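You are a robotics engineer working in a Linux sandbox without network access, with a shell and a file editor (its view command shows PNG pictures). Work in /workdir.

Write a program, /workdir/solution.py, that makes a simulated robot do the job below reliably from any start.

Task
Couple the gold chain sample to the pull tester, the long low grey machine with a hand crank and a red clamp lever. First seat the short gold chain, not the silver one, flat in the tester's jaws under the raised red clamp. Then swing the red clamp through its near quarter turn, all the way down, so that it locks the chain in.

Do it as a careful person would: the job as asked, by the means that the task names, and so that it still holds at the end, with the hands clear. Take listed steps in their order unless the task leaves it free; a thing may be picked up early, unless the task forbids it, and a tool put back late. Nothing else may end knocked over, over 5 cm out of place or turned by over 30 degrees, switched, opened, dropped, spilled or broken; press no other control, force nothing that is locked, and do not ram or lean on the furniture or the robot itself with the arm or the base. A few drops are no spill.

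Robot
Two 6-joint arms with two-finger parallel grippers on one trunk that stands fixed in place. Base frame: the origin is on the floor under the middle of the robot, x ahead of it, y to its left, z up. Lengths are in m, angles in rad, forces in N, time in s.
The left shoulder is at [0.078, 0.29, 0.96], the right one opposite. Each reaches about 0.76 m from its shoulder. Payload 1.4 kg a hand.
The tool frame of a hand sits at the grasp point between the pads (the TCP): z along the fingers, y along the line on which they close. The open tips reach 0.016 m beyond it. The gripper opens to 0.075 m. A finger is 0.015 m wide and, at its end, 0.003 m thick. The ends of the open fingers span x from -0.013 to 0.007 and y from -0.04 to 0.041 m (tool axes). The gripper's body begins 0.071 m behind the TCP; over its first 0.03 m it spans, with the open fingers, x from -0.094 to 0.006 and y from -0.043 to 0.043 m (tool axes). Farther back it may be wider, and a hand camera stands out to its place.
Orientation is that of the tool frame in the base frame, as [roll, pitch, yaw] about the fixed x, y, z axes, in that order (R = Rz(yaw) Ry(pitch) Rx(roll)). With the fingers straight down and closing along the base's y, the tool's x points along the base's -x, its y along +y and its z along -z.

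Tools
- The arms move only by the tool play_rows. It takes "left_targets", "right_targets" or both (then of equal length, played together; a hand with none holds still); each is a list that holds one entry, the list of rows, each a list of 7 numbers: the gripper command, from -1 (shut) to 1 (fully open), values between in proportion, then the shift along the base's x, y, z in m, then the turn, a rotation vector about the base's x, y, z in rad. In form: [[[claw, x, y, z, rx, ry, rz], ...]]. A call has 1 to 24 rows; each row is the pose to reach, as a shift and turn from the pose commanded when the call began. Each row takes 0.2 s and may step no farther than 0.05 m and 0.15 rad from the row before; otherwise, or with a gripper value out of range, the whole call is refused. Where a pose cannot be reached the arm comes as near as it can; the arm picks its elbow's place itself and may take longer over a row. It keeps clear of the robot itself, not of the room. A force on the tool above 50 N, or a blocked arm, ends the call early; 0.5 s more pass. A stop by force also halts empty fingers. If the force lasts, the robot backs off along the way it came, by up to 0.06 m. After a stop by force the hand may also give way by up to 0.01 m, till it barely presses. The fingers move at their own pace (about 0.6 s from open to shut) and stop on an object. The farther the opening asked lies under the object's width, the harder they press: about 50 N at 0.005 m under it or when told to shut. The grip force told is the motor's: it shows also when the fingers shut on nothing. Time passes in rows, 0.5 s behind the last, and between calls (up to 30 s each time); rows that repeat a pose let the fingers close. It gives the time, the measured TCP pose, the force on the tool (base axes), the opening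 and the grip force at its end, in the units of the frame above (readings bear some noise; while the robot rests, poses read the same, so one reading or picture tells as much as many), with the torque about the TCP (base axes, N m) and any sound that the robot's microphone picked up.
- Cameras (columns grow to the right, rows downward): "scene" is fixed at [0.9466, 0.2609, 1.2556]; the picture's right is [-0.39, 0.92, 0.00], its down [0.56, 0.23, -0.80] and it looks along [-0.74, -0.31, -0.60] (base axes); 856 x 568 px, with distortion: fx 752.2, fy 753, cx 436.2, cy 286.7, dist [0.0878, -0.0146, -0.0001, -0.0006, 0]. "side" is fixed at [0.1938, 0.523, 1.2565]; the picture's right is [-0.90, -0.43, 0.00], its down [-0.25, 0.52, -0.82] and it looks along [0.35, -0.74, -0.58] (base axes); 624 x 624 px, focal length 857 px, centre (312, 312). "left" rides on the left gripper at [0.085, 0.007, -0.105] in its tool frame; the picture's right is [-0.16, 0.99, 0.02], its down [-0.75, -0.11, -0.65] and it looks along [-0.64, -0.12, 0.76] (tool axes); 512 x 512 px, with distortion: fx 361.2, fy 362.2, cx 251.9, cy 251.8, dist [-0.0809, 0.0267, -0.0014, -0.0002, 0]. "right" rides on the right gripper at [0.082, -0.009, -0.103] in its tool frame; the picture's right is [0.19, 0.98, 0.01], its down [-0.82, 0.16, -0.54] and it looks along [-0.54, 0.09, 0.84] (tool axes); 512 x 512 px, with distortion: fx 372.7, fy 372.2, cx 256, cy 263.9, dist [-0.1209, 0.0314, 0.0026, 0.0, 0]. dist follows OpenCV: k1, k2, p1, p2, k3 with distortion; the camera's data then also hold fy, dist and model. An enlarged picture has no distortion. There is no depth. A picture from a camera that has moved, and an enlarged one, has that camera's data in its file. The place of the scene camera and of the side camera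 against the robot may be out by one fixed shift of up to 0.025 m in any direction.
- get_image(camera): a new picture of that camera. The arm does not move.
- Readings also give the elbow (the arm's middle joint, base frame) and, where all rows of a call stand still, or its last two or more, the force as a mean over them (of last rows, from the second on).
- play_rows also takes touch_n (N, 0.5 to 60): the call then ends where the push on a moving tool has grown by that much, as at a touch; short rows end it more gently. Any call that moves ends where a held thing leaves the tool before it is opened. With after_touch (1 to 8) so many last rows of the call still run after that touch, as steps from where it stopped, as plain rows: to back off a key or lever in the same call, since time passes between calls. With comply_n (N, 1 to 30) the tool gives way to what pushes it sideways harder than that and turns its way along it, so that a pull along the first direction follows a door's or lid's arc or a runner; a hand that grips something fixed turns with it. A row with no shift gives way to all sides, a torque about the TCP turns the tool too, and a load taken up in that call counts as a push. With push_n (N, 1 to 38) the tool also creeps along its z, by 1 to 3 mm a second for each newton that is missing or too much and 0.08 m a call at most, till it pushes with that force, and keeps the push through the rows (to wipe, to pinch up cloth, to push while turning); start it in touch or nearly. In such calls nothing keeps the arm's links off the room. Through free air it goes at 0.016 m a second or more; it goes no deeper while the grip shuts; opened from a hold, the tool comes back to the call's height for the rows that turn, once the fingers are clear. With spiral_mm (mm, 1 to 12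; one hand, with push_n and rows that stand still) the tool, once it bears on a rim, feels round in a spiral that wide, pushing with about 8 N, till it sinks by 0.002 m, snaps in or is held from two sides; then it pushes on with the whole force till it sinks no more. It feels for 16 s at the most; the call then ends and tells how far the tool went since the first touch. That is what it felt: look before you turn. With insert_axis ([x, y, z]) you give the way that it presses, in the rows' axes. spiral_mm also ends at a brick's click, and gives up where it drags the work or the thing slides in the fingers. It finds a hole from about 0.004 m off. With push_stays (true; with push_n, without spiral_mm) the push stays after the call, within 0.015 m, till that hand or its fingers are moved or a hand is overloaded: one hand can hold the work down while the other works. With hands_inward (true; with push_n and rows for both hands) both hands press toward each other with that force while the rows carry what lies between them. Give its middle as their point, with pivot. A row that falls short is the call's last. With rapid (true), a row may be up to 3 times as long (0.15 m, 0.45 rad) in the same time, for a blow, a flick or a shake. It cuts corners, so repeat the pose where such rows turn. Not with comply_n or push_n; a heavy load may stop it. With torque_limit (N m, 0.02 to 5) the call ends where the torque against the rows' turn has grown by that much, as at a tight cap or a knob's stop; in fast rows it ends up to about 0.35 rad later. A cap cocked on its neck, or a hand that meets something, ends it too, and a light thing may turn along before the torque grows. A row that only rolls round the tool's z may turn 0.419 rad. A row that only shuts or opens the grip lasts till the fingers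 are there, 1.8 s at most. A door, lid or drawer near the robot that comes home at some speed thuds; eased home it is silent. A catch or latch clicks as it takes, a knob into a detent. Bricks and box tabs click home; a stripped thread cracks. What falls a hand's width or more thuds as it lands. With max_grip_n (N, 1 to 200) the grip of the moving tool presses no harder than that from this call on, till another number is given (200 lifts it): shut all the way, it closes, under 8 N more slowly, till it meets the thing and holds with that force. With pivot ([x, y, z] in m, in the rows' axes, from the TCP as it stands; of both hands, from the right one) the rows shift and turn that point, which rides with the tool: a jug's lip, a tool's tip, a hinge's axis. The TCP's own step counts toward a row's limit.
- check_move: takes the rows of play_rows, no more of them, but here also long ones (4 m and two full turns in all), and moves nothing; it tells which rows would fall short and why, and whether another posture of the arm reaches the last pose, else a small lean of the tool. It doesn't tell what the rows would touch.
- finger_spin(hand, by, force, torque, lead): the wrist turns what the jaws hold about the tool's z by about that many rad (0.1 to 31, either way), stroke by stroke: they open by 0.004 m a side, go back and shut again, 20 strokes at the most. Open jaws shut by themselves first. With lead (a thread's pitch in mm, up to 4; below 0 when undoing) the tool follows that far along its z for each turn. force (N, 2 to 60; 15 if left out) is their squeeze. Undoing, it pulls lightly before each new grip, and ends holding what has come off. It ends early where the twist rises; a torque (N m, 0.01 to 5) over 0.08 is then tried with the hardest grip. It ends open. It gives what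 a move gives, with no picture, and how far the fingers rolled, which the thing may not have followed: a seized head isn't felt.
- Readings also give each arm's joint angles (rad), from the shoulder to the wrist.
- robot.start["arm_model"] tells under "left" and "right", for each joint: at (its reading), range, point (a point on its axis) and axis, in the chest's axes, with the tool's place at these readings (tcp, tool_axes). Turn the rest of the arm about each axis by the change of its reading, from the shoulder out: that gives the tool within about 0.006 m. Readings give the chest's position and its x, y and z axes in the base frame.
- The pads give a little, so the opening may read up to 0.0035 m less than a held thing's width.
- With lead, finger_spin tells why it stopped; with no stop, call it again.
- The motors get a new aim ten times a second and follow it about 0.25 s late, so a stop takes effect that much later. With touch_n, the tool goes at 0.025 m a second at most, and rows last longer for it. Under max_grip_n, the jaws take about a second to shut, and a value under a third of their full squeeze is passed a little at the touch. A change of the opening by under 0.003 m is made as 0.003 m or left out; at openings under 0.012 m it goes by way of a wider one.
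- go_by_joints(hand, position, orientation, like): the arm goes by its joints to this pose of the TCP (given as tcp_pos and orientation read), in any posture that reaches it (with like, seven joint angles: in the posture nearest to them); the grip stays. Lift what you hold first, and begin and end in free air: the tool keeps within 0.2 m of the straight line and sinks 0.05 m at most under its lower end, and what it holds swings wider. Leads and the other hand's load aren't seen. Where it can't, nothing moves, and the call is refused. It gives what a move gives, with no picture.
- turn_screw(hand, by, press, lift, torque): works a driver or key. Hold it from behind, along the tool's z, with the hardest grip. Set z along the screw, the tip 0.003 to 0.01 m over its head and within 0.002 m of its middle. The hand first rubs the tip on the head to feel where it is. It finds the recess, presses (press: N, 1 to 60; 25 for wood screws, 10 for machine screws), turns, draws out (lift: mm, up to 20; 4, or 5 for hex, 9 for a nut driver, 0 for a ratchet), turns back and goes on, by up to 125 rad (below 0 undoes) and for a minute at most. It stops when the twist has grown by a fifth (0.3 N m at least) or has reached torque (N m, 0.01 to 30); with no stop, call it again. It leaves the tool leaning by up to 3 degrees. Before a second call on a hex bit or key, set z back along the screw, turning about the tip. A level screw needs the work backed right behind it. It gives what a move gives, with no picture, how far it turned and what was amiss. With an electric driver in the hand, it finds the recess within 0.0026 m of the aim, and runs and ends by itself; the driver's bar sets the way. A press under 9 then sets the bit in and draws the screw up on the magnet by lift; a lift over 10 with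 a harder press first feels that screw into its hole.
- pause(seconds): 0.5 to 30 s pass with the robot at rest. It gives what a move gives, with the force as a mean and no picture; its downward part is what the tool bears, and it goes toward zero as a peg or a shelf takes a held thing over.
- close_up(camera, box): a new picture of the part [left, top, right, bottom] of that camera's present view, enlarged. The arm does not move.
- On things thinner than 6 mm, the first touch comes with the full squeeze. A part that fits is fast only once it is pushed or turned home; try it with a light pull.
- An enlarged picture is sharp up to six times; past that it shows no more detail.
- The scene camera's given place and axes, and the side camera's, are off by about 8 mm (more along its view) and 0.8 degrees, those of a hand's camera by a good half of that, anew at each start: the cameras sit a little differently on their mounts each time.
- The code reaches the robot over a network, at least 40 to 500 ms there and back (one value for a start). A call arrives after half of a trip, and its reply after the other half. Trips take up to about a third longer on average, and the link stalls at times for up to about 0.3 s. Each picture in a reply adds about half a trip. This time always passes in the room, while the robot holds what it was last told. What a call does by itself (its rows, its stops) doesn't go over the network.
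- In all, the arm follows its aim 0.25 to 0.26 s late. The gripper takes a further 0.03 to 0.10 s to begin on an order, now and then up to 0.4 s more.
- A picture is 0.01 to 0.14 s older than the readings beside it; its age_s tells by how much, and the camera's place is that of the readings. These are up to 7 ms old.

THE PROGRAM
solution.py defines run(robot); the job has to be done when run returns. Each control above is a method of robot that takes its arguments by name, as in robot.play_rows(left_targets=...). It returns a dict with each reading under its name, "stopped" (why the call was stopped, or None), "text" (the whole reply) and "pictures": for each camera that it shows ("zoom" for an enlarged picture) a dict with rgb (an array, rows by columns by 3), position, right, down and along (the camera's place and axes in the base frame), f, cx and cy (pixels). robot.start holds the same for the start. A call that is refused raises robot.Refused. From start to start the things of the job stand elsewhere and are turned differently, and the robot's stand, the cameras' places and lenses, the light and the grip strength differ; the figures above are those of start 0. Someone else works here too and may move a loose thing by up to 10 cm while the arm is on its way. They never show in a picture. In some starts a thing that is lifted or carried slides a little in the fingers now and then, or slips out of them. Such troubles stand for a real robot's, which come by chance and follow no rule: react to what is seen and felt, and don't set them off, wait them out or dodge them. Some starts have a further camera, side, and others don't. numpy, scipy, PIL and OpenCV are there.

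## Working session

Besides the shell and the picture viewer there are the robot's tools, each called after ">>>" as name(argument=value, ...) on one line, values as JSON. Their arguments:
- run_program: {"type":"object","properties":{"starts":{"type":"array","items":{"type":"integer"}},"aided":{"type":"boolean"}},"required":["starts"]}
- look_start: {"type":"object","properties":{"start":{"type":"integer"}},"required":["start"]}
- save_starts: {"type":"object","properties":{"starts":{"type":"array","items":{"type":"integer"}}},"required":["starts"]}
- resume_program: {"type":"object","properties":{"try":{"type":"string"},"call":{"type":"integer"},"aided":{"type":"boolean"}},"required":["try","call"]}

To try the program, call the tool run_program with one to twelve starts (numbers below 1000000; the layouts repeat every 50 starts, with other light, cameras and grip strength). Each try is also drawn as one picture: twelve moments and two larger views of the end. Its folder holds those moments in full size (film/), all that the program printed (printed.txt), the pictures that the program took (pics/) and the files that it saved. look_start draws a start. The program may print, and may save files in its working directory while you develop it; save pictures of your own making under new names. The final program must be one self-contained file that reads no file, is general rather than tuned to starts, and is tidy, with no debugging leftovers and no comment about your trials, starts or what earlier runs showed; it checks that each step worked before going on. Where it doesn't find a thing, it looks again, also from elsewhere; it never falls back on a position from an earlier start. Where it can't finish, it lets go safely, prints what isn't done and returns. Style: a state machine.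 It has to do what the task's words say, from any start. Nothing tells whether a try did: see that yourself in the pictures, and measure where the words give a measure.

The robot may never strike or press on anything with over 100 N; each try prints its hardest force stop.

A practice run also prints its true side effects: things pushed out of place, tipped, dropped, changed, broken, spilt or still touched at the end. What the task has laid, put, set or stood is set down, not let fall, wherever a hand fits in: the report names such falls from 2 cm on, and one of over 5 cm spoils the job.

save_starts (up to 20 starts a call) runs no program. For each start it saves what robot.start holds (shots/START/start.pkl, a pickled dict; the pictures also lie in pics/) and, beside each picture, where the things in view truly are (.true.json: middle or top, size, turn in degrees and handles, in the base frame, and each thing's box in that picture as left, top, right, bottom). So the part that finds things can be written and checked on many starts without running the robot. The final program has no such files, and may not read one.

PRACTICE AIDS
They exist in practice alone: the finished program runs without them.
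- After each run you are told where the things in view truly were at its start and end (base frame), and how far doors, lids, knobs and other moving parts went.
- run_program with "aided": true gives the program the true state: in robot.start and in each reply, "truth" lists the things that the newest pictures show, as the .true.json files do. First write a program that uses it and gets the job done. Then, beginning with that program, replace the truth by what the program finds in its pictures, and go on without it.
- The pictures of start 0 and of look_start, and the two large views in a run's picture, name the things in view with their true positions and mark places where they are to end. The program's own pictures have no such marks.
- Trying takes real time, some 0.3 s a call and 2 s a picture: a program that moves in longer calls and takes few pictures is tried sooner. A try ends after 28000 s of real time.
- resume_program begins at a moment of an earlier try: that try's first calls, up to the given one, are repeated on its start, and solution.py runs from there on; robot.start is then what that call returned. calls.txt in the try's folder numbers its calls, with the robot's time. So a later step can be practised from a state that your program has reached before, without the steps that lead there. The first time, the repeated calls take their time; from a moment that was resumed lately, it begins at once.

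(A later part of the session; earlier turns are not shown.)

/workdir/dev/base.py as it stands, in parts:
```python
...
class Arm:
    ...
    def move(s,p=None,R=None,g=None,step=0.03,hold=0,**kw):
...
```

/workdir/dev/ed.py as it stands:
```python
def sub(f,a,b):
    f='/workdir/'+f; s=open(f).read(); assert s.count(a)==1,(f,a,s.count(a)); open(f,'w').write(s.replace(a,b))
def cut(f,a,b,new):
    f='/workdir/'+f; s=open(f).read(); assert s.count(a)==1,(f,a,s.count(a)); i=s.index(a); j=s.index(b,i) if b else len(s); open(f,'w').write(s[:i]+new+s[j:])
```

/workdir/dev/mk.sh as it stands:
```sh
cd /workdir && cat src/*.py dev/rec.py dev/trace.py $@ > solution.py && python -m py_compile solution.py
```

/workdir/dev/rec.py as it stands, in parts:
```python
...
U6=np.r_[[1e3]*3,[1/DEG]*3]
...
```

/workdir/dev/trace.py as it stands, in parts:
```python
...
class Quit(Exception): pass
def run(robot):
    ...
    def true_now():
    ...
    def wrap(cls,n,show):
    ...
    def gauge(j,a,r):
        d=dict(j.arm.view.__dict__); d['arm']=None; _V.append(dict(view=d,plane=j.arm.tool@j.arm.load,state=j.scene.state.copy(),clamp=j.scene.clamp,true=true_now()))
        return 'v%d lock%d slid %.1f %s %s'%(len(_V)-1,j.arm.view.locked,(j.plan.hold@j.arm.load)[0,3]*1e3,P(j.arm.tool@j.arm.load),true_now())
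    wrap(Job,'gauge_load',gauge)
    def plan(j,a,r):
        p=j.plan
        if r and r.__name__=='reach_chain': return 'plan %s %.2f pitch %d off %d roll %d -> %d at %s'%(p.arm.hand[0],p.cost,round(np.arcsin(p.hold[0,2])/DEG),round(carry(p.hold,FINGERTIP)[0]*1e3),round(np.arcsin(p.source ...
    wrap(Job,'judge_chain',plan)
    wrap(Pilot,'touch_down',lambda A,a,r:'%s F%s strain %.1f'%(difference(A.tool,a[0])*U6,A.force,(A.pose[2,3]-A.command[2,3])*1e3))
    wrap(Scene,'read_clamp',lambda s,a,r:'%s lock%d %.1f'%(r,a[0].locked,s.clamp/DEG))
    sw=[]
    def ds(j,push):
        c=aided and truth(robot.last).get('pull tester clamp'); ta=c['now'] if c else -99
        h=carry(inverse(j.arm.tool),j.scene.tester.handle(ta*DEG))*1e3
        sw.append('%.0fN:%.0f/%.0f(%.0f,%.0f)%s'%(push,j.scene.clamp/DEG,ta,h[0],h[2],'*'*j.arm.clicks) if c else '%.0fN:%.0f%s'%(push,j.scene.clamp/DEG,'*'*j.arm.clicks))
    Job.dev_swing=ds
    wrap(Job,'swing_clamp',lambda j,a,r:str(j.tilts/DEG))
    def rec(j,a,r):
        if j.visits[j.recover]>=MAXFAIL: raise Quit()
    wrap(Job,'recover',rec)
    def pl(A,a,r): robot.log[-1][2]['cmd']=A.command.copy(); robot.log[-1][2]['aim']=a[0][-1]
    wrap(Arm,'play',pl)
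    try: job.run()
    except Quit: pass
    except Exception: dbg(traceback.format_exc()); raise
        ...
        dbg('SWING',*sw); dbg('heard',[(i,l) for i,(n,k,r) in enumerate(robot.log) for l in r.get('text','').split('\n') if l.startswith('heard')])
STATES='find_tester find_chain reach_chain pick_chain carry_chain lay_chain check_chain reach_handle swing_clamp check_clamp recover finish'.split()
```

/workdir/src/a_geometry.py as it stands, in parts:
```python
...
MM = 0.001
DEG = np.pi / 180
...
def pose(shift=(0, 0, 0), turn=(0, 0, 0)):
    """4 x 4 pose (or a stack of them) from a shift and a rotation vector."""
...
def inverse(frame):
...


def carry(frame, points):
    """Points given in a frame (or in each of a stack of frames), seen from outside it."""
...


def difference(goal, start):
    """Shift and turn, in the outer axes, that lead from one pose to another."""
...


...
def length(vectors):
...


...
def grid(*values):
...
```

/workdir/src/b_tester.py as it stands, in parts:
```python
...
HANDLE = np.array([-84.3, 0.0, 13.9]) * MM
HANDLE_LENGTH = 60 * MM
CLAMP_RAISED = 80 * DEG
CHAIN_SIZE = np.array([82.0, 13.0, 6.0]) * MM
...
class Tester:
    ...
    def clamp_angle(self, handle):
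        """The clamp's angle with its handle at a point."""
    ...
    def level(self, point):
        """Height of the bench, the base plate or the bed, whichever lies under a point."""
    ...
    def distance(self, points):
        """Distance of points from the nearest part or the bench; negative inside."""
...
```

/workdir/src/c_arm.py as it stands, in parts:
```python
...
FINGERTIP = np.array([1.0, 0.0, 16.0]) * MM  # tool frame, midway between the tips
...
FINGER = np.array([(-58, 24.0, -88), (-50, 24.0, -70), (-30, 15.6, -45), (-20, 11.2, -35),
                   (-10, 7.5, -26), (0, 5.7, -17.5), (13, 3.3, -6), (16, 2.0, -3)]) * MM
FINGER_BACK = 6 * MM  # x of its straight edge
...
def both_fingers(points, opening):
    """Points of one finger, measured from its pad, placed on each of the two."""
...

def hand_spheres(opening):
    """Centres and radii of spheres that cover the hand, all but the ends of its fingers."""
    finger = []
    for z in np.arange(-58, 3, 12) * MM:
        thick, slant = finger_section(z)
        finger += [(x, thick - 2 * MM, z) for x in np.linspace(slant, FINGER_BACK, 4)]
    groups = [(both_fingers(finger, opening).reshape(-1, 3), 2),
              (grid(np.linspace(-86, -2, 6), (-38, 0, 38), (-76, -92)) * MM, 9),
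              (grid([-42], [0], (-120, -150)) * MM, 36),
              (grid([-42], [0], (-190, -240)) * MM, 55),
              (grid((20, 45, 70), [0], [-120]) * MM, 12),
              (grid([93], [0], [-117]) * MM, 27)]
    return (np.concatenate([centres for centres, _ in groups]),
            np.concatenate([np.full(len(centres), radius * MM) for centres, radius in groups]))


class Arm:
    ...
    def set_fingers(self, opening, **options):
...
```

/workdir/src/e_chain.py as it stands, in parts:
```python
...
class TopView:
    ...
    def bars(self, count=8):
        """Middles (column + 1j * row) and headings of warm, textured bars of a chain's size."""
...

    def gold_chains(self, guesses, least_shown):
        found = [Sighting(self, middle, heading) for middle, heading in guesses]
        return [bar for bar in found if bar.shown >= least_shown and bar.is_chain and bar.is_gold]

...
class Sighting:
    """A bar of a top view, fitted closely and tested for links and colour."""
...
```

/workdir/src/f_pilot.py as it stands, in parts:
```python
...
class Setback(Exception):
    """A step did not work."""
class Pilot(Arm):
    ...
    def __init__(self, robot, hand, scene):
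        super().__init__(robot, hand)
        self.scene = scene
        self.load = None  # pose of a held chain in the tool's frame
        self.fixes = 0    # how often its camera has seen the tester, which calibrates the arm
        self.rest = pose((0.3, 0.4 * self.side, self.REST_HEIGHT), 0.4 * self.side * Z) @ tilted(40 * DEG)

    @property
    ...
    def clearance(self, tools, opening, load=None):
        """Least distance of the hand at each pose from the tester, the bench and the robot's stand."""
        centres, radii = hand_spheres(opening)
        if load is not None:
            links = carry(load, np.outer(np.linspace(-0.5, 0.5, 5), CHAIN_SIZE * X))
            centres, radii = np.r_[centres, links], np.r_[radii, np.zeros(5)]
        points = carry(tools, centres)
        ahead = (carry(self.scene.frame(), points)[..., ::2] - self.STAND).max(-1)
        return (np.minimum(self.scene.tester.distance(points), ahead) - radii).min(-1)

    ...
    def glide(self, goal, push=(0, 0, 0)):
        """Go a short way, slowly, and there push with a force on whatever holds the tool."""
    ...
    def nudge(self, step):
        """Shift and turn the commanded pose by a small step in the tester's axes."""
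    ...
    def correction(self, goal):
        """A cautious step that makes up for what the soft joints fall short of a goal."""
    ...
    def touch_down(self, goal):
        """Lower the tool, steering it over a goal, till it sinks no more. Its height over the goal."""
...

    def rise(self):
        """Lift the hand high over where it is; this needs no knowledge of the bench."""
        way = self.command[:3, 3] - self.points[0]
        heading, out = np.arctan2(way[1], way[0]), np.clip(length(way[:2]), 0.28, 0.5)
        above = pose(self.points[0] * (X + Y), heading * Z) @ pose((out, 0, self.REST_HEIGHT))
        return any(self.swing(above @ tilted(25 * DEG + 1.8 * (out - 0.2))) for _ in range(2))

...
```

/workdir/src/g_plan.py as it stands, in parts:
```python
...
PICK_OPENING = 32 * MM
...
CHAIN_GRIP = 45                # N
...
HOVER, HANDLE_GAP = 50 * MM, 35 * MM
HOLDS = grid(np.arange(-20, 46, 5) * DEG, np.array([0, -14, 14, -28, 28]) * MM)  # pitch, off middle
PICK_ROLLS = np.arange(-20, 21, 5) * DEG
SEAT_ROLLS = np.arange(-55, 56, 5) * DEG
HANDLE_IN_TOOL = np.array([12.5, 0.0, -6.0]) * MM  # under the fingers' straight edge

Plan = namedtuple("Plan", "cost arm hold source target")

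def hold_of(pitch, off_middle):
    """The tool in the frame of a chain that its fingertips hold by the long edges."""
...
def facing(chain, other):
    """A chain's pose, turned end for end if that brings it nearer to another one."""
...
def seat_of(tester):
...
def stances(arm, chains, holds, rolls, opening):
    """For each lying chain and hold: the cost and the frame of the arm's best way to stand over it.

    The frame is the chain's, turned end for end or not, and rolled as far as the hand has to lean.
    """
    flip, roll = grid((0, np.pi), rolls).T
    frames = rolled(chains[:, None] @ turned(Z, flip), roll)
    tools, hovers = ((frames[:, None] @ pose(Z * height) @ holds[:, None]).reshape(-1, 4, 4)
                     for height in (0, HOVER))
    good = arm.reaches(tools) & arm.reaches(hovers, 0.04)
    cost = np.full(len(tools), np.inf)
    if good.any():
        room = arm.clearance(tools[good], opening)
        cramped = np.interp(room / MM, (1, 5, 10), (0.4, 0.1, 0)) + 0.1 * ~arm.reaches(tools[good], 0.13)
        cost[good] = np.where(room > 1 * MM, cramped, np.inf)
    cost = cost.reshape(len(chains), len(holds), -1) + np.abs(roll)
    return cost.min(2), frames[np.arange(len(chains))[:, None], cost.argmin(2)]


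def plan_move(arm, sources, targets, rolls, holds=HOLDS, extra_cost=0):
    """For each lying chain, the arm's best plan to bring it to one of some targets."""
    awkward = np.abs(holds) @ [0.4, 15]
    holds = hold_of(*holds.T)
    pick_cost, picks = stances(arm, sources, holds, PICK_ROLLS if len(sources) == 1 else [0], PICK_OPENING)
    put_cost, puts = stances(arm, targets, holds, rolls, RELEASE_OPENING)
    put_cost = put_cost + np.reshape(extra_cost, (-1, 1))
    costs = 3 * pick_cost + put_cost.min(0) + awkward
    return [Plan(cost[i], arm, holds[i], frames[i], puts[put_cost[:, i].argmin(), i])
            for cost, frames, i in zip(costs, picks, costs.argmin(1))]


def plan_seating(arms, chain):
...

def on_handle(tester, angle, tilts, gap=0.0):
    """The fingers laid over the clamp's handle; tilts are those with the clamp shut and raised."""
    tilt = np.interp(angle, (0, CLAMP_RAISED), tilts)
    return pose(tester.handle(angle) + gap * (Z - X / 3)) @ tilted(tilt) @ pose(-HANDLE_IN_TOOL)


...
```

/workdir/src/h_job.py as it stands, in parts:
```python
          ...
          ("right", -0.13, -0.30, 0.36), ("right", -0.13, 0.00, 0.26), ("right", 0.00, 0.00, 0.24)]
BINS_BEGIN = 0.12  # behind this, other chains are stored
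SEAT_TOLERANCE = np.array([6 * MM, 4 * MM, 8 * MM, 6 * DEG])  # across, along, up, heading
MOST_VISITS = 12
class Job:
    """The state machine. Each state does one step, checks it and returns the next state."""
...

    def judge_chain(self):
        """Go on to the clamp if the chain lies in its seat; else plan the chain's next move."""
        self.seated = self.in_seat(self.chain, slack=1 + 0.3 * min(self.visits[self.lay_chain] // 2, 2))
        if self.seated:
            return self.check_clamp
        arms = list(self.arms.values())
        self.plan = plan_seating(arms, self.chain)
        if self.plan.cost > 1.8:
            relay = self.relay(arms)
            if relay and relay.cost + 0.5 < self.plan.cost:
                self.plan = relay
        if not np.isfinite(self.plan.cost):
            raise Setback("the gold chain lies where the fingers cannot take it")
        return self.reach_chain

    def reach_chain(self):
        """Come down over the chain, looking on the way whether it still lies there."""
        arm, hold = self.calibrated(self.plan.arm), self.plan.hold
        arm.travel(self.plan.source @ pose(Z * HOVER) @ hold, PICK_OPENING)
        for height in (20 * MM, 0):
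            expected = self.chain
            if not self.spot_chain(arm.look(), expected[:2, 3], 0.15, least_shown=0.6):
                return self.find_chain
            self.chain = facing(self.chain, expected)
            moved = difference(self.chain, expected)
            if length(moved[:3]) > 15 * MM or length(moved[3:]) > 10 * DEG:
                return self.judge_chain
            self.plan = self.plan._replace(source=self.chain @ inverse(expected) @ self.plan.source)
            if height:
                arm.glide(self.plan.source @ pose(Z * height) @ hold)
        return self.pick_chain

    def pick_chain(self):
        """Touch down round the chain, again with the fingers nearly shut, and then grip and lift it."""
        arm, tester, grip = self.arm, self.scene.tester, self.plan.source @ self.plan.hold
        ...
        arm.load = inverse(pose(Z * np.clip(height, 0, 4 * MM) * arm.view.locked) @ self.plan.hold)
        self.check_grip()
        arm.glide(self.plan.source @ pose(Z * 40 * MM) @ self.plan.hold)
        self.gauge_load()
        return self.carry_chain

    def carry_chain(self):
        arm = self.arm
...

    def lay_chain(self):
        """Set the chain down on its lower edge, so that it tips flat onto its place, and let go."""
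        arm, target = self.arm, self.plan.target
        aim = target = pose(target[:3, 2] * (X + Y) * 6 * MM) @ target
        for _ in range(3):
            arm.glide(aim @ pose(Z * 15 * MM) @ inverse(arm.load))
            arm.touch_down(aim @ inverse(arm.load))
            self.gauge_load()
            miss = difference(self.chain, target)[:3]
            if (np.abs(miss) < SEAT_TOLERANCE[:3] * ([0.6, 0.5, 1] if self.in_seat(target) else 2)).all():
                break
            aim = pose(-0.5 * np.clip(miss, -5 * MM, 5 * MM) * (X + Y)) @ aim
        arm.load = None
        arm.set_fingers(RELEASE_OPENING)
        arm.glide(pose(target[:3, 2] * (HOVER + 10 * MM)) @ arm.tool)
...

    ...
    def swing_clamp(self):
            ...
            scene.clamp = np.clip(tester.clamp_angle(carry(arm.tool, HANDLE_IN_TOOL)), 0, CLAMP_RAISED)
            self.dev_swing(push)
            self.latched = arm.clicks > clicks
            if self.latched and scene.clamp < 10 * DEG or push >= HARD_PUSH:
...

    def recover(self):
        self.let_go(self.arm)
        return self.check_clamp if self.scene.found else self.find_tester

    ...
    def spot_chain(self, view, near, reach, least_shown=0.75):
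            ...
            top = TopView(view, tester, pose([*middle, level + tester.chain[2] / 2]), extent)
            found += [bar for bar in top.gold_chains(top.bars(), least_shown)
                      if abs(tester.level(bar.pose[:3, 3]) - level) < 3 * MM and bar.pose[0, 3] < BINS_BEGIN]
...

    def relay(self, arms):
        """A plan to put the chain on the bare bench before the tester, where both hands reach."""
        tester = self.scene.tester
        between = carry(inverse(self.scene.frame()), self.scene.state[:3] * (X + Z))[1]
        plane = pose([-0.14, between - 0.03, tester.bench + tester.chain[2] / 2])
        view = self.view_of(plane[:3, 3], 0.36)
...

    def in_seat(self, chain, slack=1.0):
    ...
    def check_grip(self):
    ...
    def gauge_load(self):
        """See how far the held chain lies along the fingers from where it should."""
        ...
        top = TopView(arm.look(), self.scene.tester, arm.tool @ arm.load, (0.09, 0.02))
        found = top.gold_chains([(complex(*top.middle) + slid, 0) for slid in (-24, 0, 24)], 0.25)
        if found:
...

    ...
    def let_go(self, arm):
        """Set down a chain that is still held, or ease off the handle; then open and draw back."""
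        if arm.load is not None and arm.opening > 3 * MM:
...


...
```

View /workdir/dev/a.png

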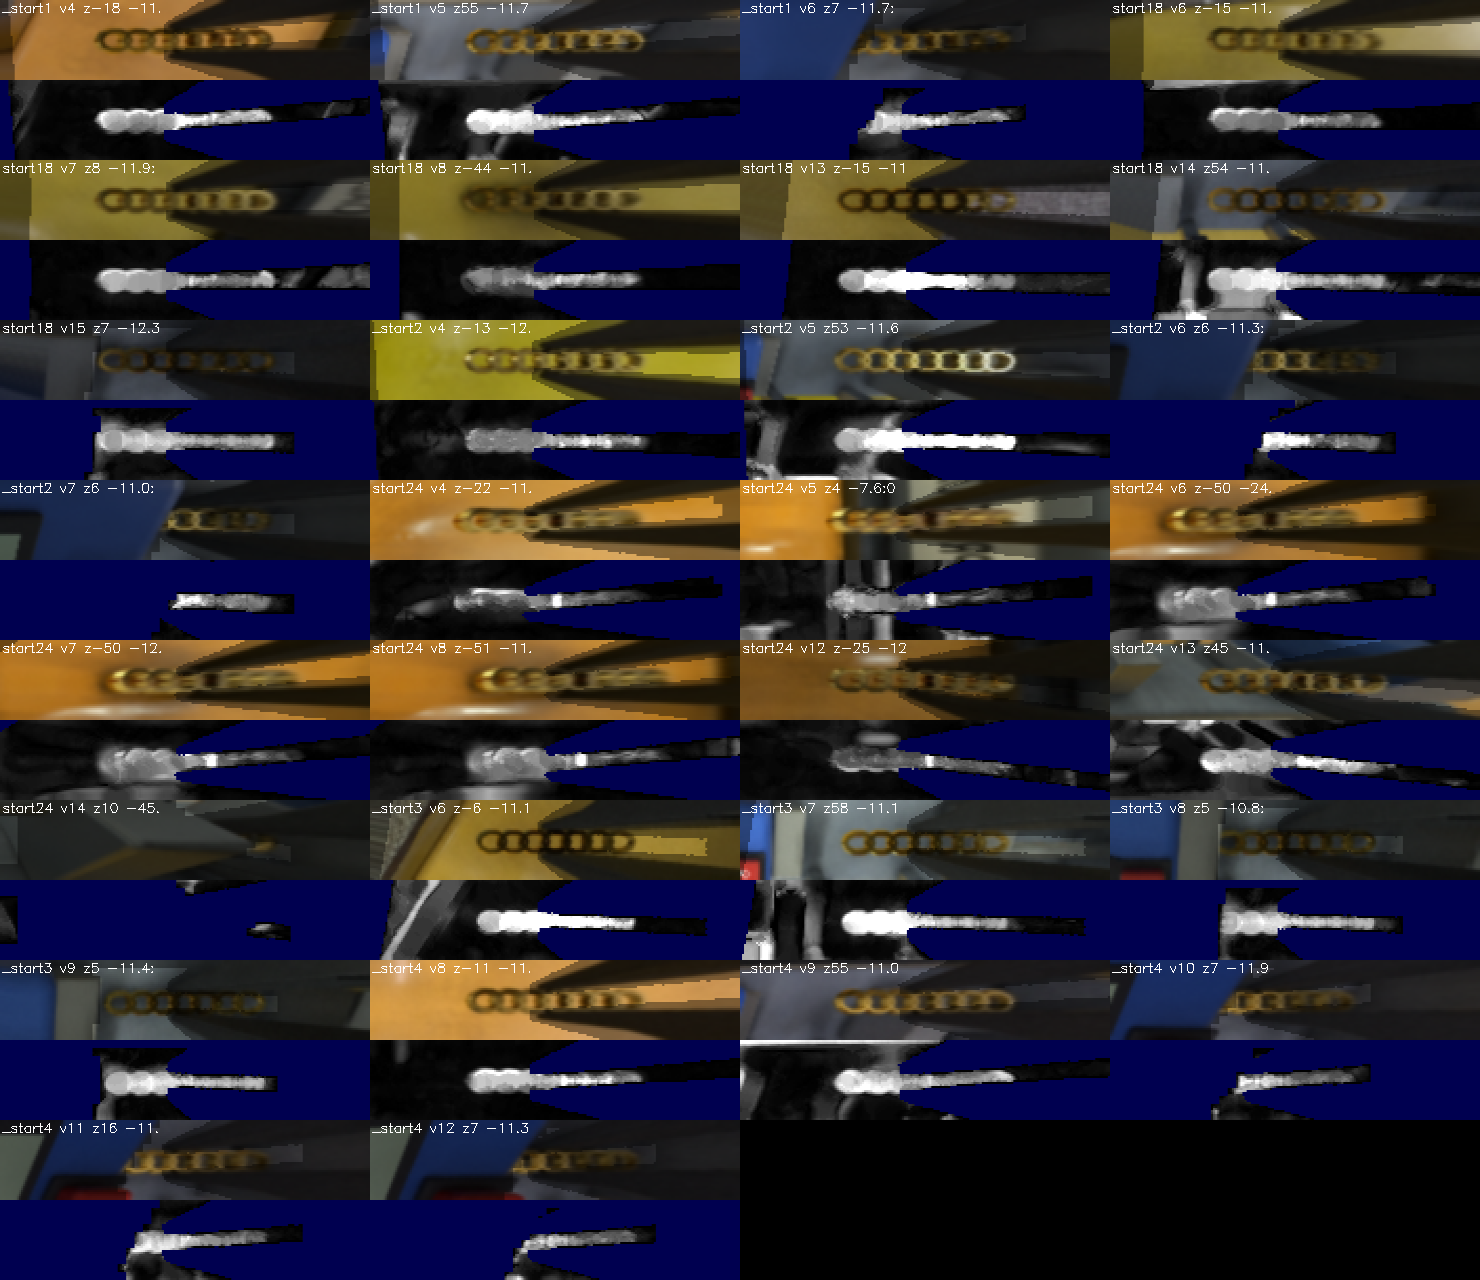

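```bash
cd /workdir/dev && export OMP_NUM_THREADS=1; cp -r ../src /workdir/dev/src_016; cat > /tmp/p.py <<'E'
import sys; sys.path.insert(0,'/workdir/dev')
from ed import *
cut('src/c_arm.py','def hand_spheres(opening):','              (grid(np.linspace(-86','''def hand_spheres(opening):
    """Centres and radii of spheres that cover the hand, all but the ends of its fingers."""
    faces, slope = [], []
    for z, thick, slant in np.linspace(FINGER[-1], FINGER[0], 11)[2:]:
        faces += [(x, thick - 1 * MM, z) for x in np.linspace(slant, FINGER_BACK, 4)[1:]]
        slope += [(slant, y, z) for y in (3 * MM, thick - 4 * MM)]
    groups = [(both_fingers(faces, opening).reshape(-1, 3), 2),
              (both_fingers(slope, opening).reshape(-1, 3), 5),
''')
sub('src/b_tester.py','HANDLE_LENGTH = 60 * MM\n','')
sub('src/f_pilot.py','''        self.load = None  # pose of a held chain in the tool's frame
        self.fixes = 0    # how often its camera has seen the tester, which calibrates the arm
''','''        self.load = None    # pose of a held chain in the tool's frame
        self.fixes = 0      # how often its camera has seen the tester, which calibrates the arm
        self.caution = 0.0  # room kept round the hand, per distance from the fingertips
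''')
sub('src/f_pilot.py','''        centres, radii = hand_spheres(opening)
''','''        centres, radii = hand_spheres(opening)
        radii = radii + self.caution * length(centres - FINGERTIP)
''')
sub('src/f_pilot.py','''    def rise(self):
''','''    def slide(self, goal):
        """Steer the tool to a goal along what it has touched down on."""
        for _ in range(14):
            step = self.correction(goal) * [1, 1, 0, 1, 1, 1]
            if length(step[:3]) < 1.2 * MM or length(difference(self.command, self.pose)[:2]) > 25 * MM:
                return
            if not self.nudge(step):
                raise Setback(f"the {self.hand} hand was stopped")

    def rise(self):
''')
sub('src/g_plan.py','Plan = namedtuple("Plan", "cost arm hold source target")','Plan = namedtuple("Plan", "cost arm hold source target dragged", defaults=[False])')
sub('src/g_plan.py','''        room = arm.clearance(tools[good], opening)
''','''        room = np.minimum(arm.clearance(tools[good], opening), arm.clearance(hovers[good], opening))
''')
cut('src/g_plan.py','def plan_move(arm','    put_cost, puts','''def hemmed_in(tester, chains, off_middle):
    """For each lying chain and place along it: whether an open finger would land on the tester."""
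    beside = grid((-10 * MM, 10 * MM), np.array([-1, 1]) * (PICK_OPENING / 2 + 6 * MM), [0])
    points = carry(chains[:, None] @ pose(np.outer(off_middle, X)), beside)
    return (tester.distance(points) < 0).any(-1)


def plan_move(arm, sources, targets, rolls, holds=HOLDS, extra_cost=0):
    """For each lying chain, the arm's best plan to bring it to one of some targets."""
    awkward = np.where(hemmed_in(arm.scene.tester, sources, holds[:, 1]), np.inf, np.abs(holds) @ [0.4, 15])
    holds = hold_of(*holds.T)
    pick_cost, picks = stances(arm, sources, holds, PICK_ROLLS if len(sources) == 1 else [0], PICK_OPENING)
''')
sub('src/g_plan.py','''def on_handle(tester''','''def plan_drag(arms, chain, goal):
    """Slide a chain toward a goal, with the shut fingertips pressed on its part that is farthest off."""
    tester, goal = arms[0].scene.tester, facing(goal, chain)
    parts = np.outer((0, -30, 30), X) * MM
    levels = np.array([tester.level(part) for part in carry(chain, parts)])
    ways = length(carry(goal, parts) - carry(chain, parts)) - 0.07 * length(parts)
    part = parts[np.where(levels == levels[0], ways, -1).argmax()]
    pitches = np.unique(HOLDS[:, 0])
    holds, plans = hold_of(pitches, np.full(len(pitches), part[0])), []
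    for arm in arms:
        (costs,), (frames,) = stances(arm, chain[None] @ pose(Z * tester.chain), holds, SEAT_ROLLS, PICK_OPENING)
        plans += [Plan(cost, arm, hold, frame, goal, dragged=True)
                  for cost, hold, frame in zip(costs + 0.6 * np.abs(pitches), holds, frames)]
    return min(plans, key=lambda plan: plan.cost)


def on_handle(tester''')
cut('src/h_job.py','    def judge_chain(self):','    def reach_chain','''    def judge_chain(self):
        """Go on to the clamp if the chain lies in its seat; else plan the chain's next move."""
        self.seated = self.in_seat(self.chain, slack=1 + 0.3 * min(self.visits[self.drag_chain] // 3, 2))
        if self.seated:
            return self.check_clamp
        arms, tester = list(self.arms.values()), self.scene.tester
        if tester.level(self.chain[:3, 3]) > tester.ledge:
            self.plan = plan_drag(arms, self.chain, seat_of(tester))
        else:
            self.plan = plan_seating(arms, self.chain)
            relay = self.relay(arms) if self.plan.cost > 1.8 else None
            if relay and relay.cost + 0.5 < self.plan.cost:
                self.plan = relay
            if not np.isfinite(self.plan.cost) and self.chain[0, 3] > OPEN_BENCH:
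                self.plan = plan_drag(arms, self.chain, pose(-X * 30 * MM) @ self.chain)
        if not np.isfinite(self.plan.cost):
            raise Setback("the gold chain lies where the fingers cannot get at it")
        return self.reach_chain

''')
cut('src/h_job.py','''        return self.pick_chain

''','    def carry_chain','''        return self.drag_chain if self.plan.dragged else self.pick_chain

    def drag_chain(self):
        """Press the shut fingertips on the chain and slide it along."""
        arm, press = self.arm, self.plan.source @ self.plan.hold
        tip = carry(press, FINGERTIP)
        arm.set_fingers(0)
        if arm.touch_down(press) > 6 * MM:
            raise Setback("the fingertips do not get down onto the gold chain")
        arm.slide(pose(carry(self.plan.target @ inverse(self.chain), tip) - tip) @ arm.tool)
        arm.glide(pose(Z * 12 * MM) @ arm.tool)
        arm.glide(pose(self.plan.source[:3, 2] * HOVER) @ arm.tool)
        arm.set_fingers(PICK_OPENING)
        return self.check_chain

    def pick_chain(self):
        """Touch down round the chain, again with the fingers nearly shut, and then grip and lift it."""
        arm, grip = self.arm, self.plan.source @ self.plan.hold
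        arm.touch_down(grip)
        arm.set_fingers(self.scene.tester.chain[1] + 5 * MM, max_grip_n=CHAIN_GRIP)
        height = arm.touch_down(grip)
        arm.set_fingers(0)
        arm.load = inverse(pose(Z * np.clip(height, 0, 4 * MM) * arm.view.locked) @ self.plan.hold)
        self.check_grip()
        arm.glide(self.plan.source @ pose(Z * 40 * MM) @ self.plan.hold)
        self.gauge_load()
        return self.carry_chain

''')
cut('src/h_job.py','''        arm, target = self.arm, self.plan.target
''','''        arm.load = None
        arm.set_fingers(RELEASE''','''        arm, target = self.arm, self.plan.target
        target = pose(target[:3, 2] * (X + Y) * 8 * MM) @ target
        arm.glide(target @ pose(Z * 15 * MM) @ inverse(arm.load))
        if arm.touch_down(target @ inverse(arm.load)) > 8 * MM:
            raise Setback("the gold chain does not get down to its place")
        arm.slide(target @ inverse(arm.load))
        self.check_grip()
''')
sub('src/h_job.py','''        self.let_go(self.arm)
        return self.check_clamp if''','''        """Let go and begin anew, with another margin round the hands so that the plans differ."""
        self.let_go(self.arm)
        for arm in self.arms.values():
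            arm.caution = 0.04 * (self.visits[self.recover] % 3)
        return self.check_clamp if''')
cut('src/h_job.py','''        found = top.gold_chains([(complex''','''        self.check_grip()

    def on_handle''','''        bars = [Sighting(top, complex(*top.middle) + slid, 0) for slid in (-24, 0, 24)]
        slides = np.array([(inverse(top.plane) @ bar.pose)[0, 3] for bar in bars])
        merits = [bar.merit for bar in bars] - 1.5 * np.abs(slides)
        if merits.max() > 0.23:
            arm.load = arm.load @ pose(X * slides[merits.argmax()])
''')
sub('src/e_chain.py','''    def gold_chains(self, guesses, least_shown):
        found = [Sighting(self, middle, heading) for middle, heading in guesses]''','''    def gold_chains(self, least_shown):
        found = [Sighting(self, middle, heading) for middle, heading in self.bars()]''')
sub('src/h_job.py','top.gold_chains(top.bars(), least_shown)','top.gold_chains(least_shown)')
sub('src/h_job.py','BINS_BEGIN = 0.12  # behind this, other chains are stored\n','OPEN_BENCH = -0.14  # x of the free strip of the bench before the tester\nBINS_BEGIN = 0.12   # x behind which other chains are stored\n')
sub('src/h_job.py','plane = pose([-0.14, between','plane = pose([OPEN_BENCH, between')
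sub('src/h_job.py','            self.dev_swing(push)\n','')
sub('src/h_job.py','Set down a chain that is still held, or ease off the handle; then open and draw back.','Set down a chain that is still held; then ease off, open the fingers and draw back.')
# dev
sub('dev/trace.py','''    Job.dev_swing=ds
''','''    wrap(Pilot,'glide',lambda A,a,r:ds(job,length(a[1])) if len(a)>1 else None)
    wrap(Pilot,'slide',lambda A,a,r:'%s F%s strain %s %s'%(difference(A.tool,a[0])*U6,A.force,(A.pose[:3,3]-A.command[:3,3])*1e3,true_now()))
''')
sub('dev/trace.py',"(push,j.scene.clamp/DEG,ta,h[0]","(push,j.scene.tester.clamp_angle(carry(j.arm.tool,HANDLE_IN_TOOL))/DEG,ta,h[0]")
sub('dev/trace.py',"return 'plan %s %.2f","return 'DRAG '*p.dragged+'plan %s %.2f")
sub('dev/trace.py',"reach_chain pick_chain","reach_chain drag_chain pick_chain")
sub('dev/trace.py',"strain %.1f'%(difference(A.tool,a[0])*U6,A.force,(A.pose[2,3]-A.command[2,3])*1e3)","strain %.1f %s'%(difference(A.tool,a[0])*U6,A.force,(A.pose[2,3]-A.command[2,3])*1e3,true_now())")
E
python /tmp/p.py && time python t10.py | cut -c1-150
```

```text
0 l 0.60 pitch 15 off 0 roll 0 -> 20 0.2s | clamp l [35. 55.] 0.4
1 l 0.76 pitch 20 off 0 roll 0 -> 30 0.2s | clamp r [35. 60.] 0.3
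2 l 0.60 pitch 25 off 0 roll 0 -> 20 0.3s | clamp r [35. 50.] 0.4
3 r 0.50 pitch 15 off 0 roll 0 -> -20 0.2s | clamp r [35. 50.] 0.5
4 l 0.79 pitch 25 off 0 roll 0 -> 25 0.3s | clamp r [35. 35.] 0.4
5 r 0.88 pitch 10 off -28 roll 0 -> -20 0.2s | clamp r [35. 50.] 0.3
6 r 0.47 pitch 10 off 0 roll 0 -> -20 0.2s | clamp r [35. 35.] 0.5
7 l 0.94 pitch 25 off 0 roll 0 -> 30 0.2s | clamp r [35. 45.] 0.4
8 r 0.42 pitch 5 off 0 roll 0 -> -20 0.3s | clamp r [35. 35.] 0.5
9 r 0.60 pitch 15 off 0 roll 0 -> -25 0.2s | clamp r [40. 65.] 0.2
10 r 0.45 pitch 10 off 0 roll 0 -> -20 0.3s | clamp r [35. 35.] 0.4
11 r 0.42 pitch 5 off 0 roll 0 -> -20 0.3s | clamp r [35. 45.] 0.4
12 r 0.73 pitch 20 off 0 roll 0 -> -20 0.2s | clamp r [35. 60.] 0.3
13 l 0.49 pitch 15 off 0 roll 0 -> 20 0.2s | clamp r [35. 60.] 0.4
14 l 0.46 pitch 10 off 0 roll 0 -> 20 0.3s | clamp l [35. 45.] 0.5
15 r 0.56 pitch 5 off 0 roll 0 -> 25 0.3s | clamp r [35. 55.] 0.3
16 r 0.42 pitch 5 off 0 roll 0 -> -20 0.3s | clamp r [35. 50.] 0.5
17 r 0.61 pitch 15 off 0 roll 0 -> -25 0.2s | clamp r [35. 60.] 0.3
18 r 3.07 pitch 25 off -28 roll -20 -> 40 0.2s | relay l 0.95 pitch 30 off 0 roll 0 -> 0[-0.17  0.06] 9.5s | clamp r [40. 70.] 0.2
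19 r 0.82 pitch 20 off 0 roll 5 -> -20 0.2s | clamp r [35. 40.] 0.4
20 r 0.72 pitch 10 off 0 roll -5 -> -20 0.2s | clamp r [35. 50.] 0.3
21 -- 0.2s | relay --[-0.13  0.06] 18.3s | clamp r [35. 45.] 0.6
22 l 1.03 pitch 20 off 0 roll 0 -> 35 0.2s | clamp r [35. 35.] 0.4
23 l 0.52 pitch 15 off 0 roll 0 -> 20 0.2s | clamp r [35. 55.] 0.4
24 -- 0.1s | relay l 1.64 pitch 40 off 0 roll 0 -> 0[-0.17 -0.02] 4.4s | clamp r [55. 90.] 0.1
25 l 1.15 pitch 0 off 0 roll 0 -> -40 0.2s | clamp r [35. 60.] 0.3
26 -- 0.2s | relay --[-0.17  0.1 ] 13.9s | clamp r [35. 60.] 0.3
27 r 0.44 pitch 5 off 0 roll 0 -> -20 0.3s | clamp r [35. 35.] 0.7
28 r 0.42 pitch 5 off 0 roll 0 -> -20 0.3s | clamp r [35. 45.] 0.4
29 r 0.42 pitch 5 off 0 roll 0 -> -20 0.2s | clamp r [35. 35.] 0.5
30 r 0.68 pitch 5 off 0 roll -5 -> -20 0.3s | clamp r [35. 35.] 0.4
31 r 0.49 pitch 15 off 0 roll 0 -> -20 0.2s | clamp r [35. 55.] 0.3
32 l 0.86 pitch 20 off 0 roll 0 -> 30 0.2s | clamp r [35. 55.] 0.3
33 r 0.81 pitch 15 off 0 roll 0 -> -30 0.1s | clamp r [45. 70.] 0.2
34 l 1.29 pitch 25 off 0 roll 0 -> 40 0.2s | clamp r [35. 45.] 0.3
35 r 0.56 pitch 10 off 0 roll 0 -> -25 0.2s | clamp r [35. 60.] 0.3
36 l 0.50 pitch 10 off 0 roll 0 -> 20 0.2s | clamp l [35. 35.] 0.5
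37 r 0.48 pitch 10 off 0 roll 0 -> -20 0.2s | clamp r [35. 40.] 0.4
38 r 0.42 pitch 5 off 0 roll 0 -> -20 0.2s | clamp r [35. 35.] 0.4
39 l 0.49 pitch 10 off 0 roll 0 -> 20 0.3s | clamp r [35. 45.] 0.5
real	1m11.748s
user	0m55.377s
sys	0m14.501s
```

```bash
cd /workdir/dev && cat > /tmp/p.py <<'E'
import sys; sys.path.insert(0,'/workdir/dev')
from ed import *
cut('src/h_job.py','''        arms, tester = list(self.arms.values()), self.scene.tester
''','''        if not np.isfinite(self.plan.cost):
            raise''','''        self.plan = self.next_move()
''')
sub('src/h_job.py','''    def relay(self, arms):
''','''    def next_move(self):
        """Seat the chain in one go if that is handy; else bring it to a better place first."""
        arms, tester, chain = list(self.arms.values()), self.scene.tester, self.chain
        if tester.level(chain[:3, 3]) > tester.ledge:
            return plan_drag(arms, chain, seat_of(tester))
        plan = plan_seating(arms, chain)
        if plan.cost > 1.8 and not hemmed_in(tester, chain[None], HOLDS[:, 1]).all():
            relay = self.relay(arms)
            if relay and relay.cost + 0.5 < plan.cost:
                return relay
        if not np.isfinite(plan.cost) and chain[0, 3] > OPEN_BENCH:
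            return plan_drag(arms, chain, pose(-X * 30 * MM) @ chain)
        return plan

    def relay(self, arms):
''')
E
python /tmp/p.py && sh mk.sh
```

```text
(no output)
```

>>> run_program(starts=[5,21,26,2,4,24], aided=true)

```text
start 5: the program ran to its end; ended at 109 s after 62 calls; force stops 0; side effects: none; picture: runs/017_start5/film.png
truly, at the start (base frame, m): chain test length middle [0.521, -0.044, 0.73], turned 42.0 degrees; pull tester jaws top [0.613, -0.088, 0.777], turned -91.0 degrees; pull tester clamp middle [0.643, -0.089, 0.849], turned to 80.0 degrees (shut 0.0, open 80.0); chain test length middle [0.495, 0.186, 0.73], turned -91.0 degrees; pull tester power switch middle [0.627, -0.006, 0.831], turned to -0.0 degrees (shut 0.0, open 24.0); pull tester crank middle [0.611, -0.295, 0.79], turned to 0.0 degrees (shut 0.0, open 360.0)
truly, at the end (base frame, m): chain test length middle [0.614, -0.088, 0.78], turned 91.0 degrees; pull tester jaws top [0.613, -0.088, 0.777], turned -91.0 degrees; pull tester clamp middle [0.594, -0.088, 0.798], turned to 0.2 degrees (shut 0.0, open 80.0)
truly, parts that move: pull tester clamp turns from 0 (shut) to 80 (open) degrees: 80 at the start, 0.1 to 80 on the way, 0.2 at the end; pull tester power switch turns from 0 (shut) to 24 (open) degrees: -0 at the start, -0 to -0 on the way, -0 at the end; pull tester crank turns from 0 (shut) to 360 (open) degrees: 0 at the start, 0 to 0 on the way, 0 at the end
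Done: the gold chain lies in the jaws and the red clamp is down on it.

start 21: the program ran to its end; ended at 131 s after 94 calls; force stops 0; side effects: none; picture: runs/017_start21/film.png
truly, at the start (base frame, m): chain test length middle [0.501, 0.126, 0.64], turned 95.0 degrees; pull tester jaws top [0.572, -0.01, 0.681], turned -88.0 degrees; pull tester clamp middle [0.602, -0.009, 0.75], turned to 80.0 degrees (shut 0.0, open 80.0); pull tester power switch middle [0.581, 0.074, 0.727], turned to -0.0 degrees (shut 0.0, open 24.0); pull tester crank middle [0.583, -0.217, 0.689], turned to 0.0 degrees (shut 0.0, open 360.0); chain test length middle [0.421, 0.453, 0.64], turned -88.0 degrees
truly, at the end (base frame, m): chain test length middle [0.572, -0.011, 0.683], turned 91.0 degrees; pull tester jaws top [0.572, -0.01, 0.681], turned -88.0 degrees; pull tester clamp middle [0.553, -0.01, 0.698], turned to 0.1 degrees (shut 0.0, open 80.0)
truly, parts that move: pull tester clamp turns from 0 (shut) to 80 (open) degrees: 80 at the start, -0 to 80 on the way, 0.1 at the end; pull tester power switch turns from 0 (shut) to 24 (open) degrees: -0 at the start, -0 to -0 on the way, -0 at the end; pull tester crank turns from 0 (shut) to 360 (open) degrees: 0 at the start, 0 to 0 on the way, 0 at the end
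Done: the gold chain lies in the jaws and the red clamp is down on it.

start 26: the program ran to its end; ended at 130 s after 67 calls; force stops 0; side effects: none; picture: runs/017_start26/film.png
truly, at the start (base frame, m): chain test length middle [0.557, 0.13, 0.771], turned -86.0 degrees; pull tester jaws top [0.617, -0.064, 0.82], turned -94.0 degrees; pull tester clamp middle [0.648, -0.067, 0.896], turned to 80.0 degrees (shut 0.0, open 80.0); pull tester crank middle [0.604, -0.284, 0.833], turned to 0.0 degrees (shut 0.0, open 360.0); chain test length middle [0.52, 0.492, 0.771], turned -94.0 degrees; green pass tub middle [0.512, -0.574, 0.794], turned -62.0 degrees; magnifying glass middle [0.706, 0.452, 0.777], turned -104.0 degrees; pull tester power switch middle [0.636, 0.022, 0.876], turned to -0.0 degrees (shut 0.0, open 24.0)
truly, at the end (base frame, m): chain test length middle [0.618, -0.062, 0.823], turned -95.0 degrees; pull tester jaws top [0.617, -0.064, 0.82], turned -94.0 degrees; pull tester clamp middle [0.597, -0.063, 0.842], turned to 0.3 degrees (shut 0.0, open 80.0); chain test length middle [0.52, 0.492, 0.771], turned -94.0 degrees; pull tester crank middle [0.604, -0.284, 0.833], turned to 0.0 degrees (shut 0.0, open 360.0); green pass tub middle [0.512, -0.574, 0.794], turned -62.0 degrees
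truly, parts that move: pull tester clamp turns from 0 (shut) to 80 (open) degrees: 80 at the start, 0.3 to 80 on the way, 0.3 at the end; pull tester crank turns from 0 (shut) to 360 (open) degrees: 0 at the start, 0 to 0 on the way, 0 at the end; pull tester power switch turns from 0 (shut) to 24 (open) degrees: -0 at the start, -0 to -0 on the way, -0 at the end
Done: the gold chain lies in the jaws and the red clamp is down on it.

start 2: the program ran to its end; ended at 132 s after 70 calls; force stops 0; side effects: none; picture: runs/017_start2/film.png
truly, at the start (base frame, m): chain test length middle [0.458, 0.207, 0.748], turned 68.0 degrees; pull tester jaws top [0.573, -0.036, 0.794], turned -87.0 degrees; pull tester clamp middle [0.605, -0.034, 0.868], turned to 80.0 degrees (shut 0.0, open 80.0); pull tester power switch middle [0.581, 0.052, 0.846], turned to -0.0 degrees (shut 0.0, open 24.0); pull tester crank middle [0.589, -0.254, 0.805], turned to 0.0 degrees (shut 0.0, open 360.0)
truly, at the end (base frame, m): chain test length middle [0.573, -0.034, 0.797], turned -88.0 degrees; pull tester jaws top [0.573, -0.036, 0.794], turned -87.0 degrees; pull tester clamp middle [0.553, -0.037, 0.814], turned to 0.2 degrees (shut 0.0, open 80.0)
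truly, parts that move: pull tester clamp turns from 0 (shut) to 80 (open) degrees: 80 at the start, 0.2 to 80 on the way, 0.2 at the end; pull tester power switch turns from 0 (shut) to 24 (open) degrees: -0 at the start, -0 to -0 on the way, -0 at the end; pull tester crank turns from 0 (shut) to 360 (open) degrees: 0 at the start, 0 to 0 on the way, 0 at the end
Done: the gold chain lies in the jaws and the red clamp is down on it.

start 4: the program ran to its end; ended at 133 s after 73 calls; force stops 0; side effects: none; picture: runs/017_start4/film.png
truly, at the start (base frame, m): chain test length middle [0.479, 0.273, 0.723], turned 87.0 degrees; pull tester jaws top [0.552, -0.118, 0.766], turned -92.0 degrees; pull tester clamp middle [0.583, -0.119, 0.84], turned to 80.0 degrees (shut 0.0, open 80.0); pull tester power switch middle [0.567, -0.031, 0.815], turned to -0.0 degrees (shut 0.0, open 24.0); pull tester crank middle [0.548, -0.339, 0.775], turned to 0.0 degrees (shut 0.0, open 360.0)
truly, at the end (base frame, m): chain test length middle [0.555, -0.117, 0.769], turned -89.0 degrees; pull tester jaws top [0.552, -0.118, 0.766], turned -92.0 degrees; pull tester clamp middle [0.531, -0.118, 0.785], turned to 0.3 degrees (shut 0.0, open 80.0); pull tester crank middle [0.548, -0.339, 0.775], turned to 0.0 degrees (shut 0.0, open 360.0)
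truly, parts that move: pull tester clamp turns from 0 (shut) to 80 (open) degrees: 80 at the start, 0.1 to 80 on the way, 0.3 at the end; pull tester power switch turns from 0 (shut) to 24 (open) degrees: -0 at the start, -0 to -0 on the way, -0 at the end; pull tester crank turns from 0 (shut) to 360 (open) degrees: 0 at the start, 0 to 0 on the way, 0 at the end; nickel tester power switch turns from 0 (shut) to 24 (open) degrees: -0 at the start, -0 to -0 on the way, -0 at the end
Done: the gold chain lies in the jaws and the red clamp is down on it.

start 24: the program ran to its end; ended at 143 s after 95 calls; force stops 0; side effects: none; picture: runs/017_start24/film.png
truly, at the start (base frame, m): chain test length middle [0.563, 0.147, 0.785], turned -148.0 degrees; pull tester jaws top [0.726, -0.106, 0.837], turned -96.0 degrees; pull tester clamp middle [0.759, -0.11, 0.915], turned to 80.0 degrees (shut 0.0, open 80.0); pull tester crank middle [0.704, -0.335, 0.85], turned to 0.0 degrees (shut 0.0, open 360.0); chain test length middle [0.645, 0.477, 0.785], turned -96.0 degrees; green pass tub middle [0.599, -0.613, 0.81], turned -126.0 degrees
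truly, at the end (base frame, m): chain test length middle [0.726, -0.109, 0.84], turned -99.0 degrees; pull tester jaws top [0.726, -0.106, 0.837], turned -96.0 degrees; pull tester clamp middle [0.705, -0.104, 0.859], turned to 0.2 degrees (shut 0.0, open 80.0)
truly, parts that move: pull tester clamp turns from 0 (shut) to 80 (open) degrees: 80 at the start, 0.1 to 80 on the way, 0.2 at the end; pull tester crank turns from 0 (shut) to 360 (open) degrees: 0 at the start, 0 to 0 on the way, 0 at the end; pull tester power switch turns from 0 (shut) to 24 (open) degrees: -0 at the start, -0 to -0 on the way, -0 at the end
Done: the gold chain lies in the jaws and the red clamp is down on it.
```

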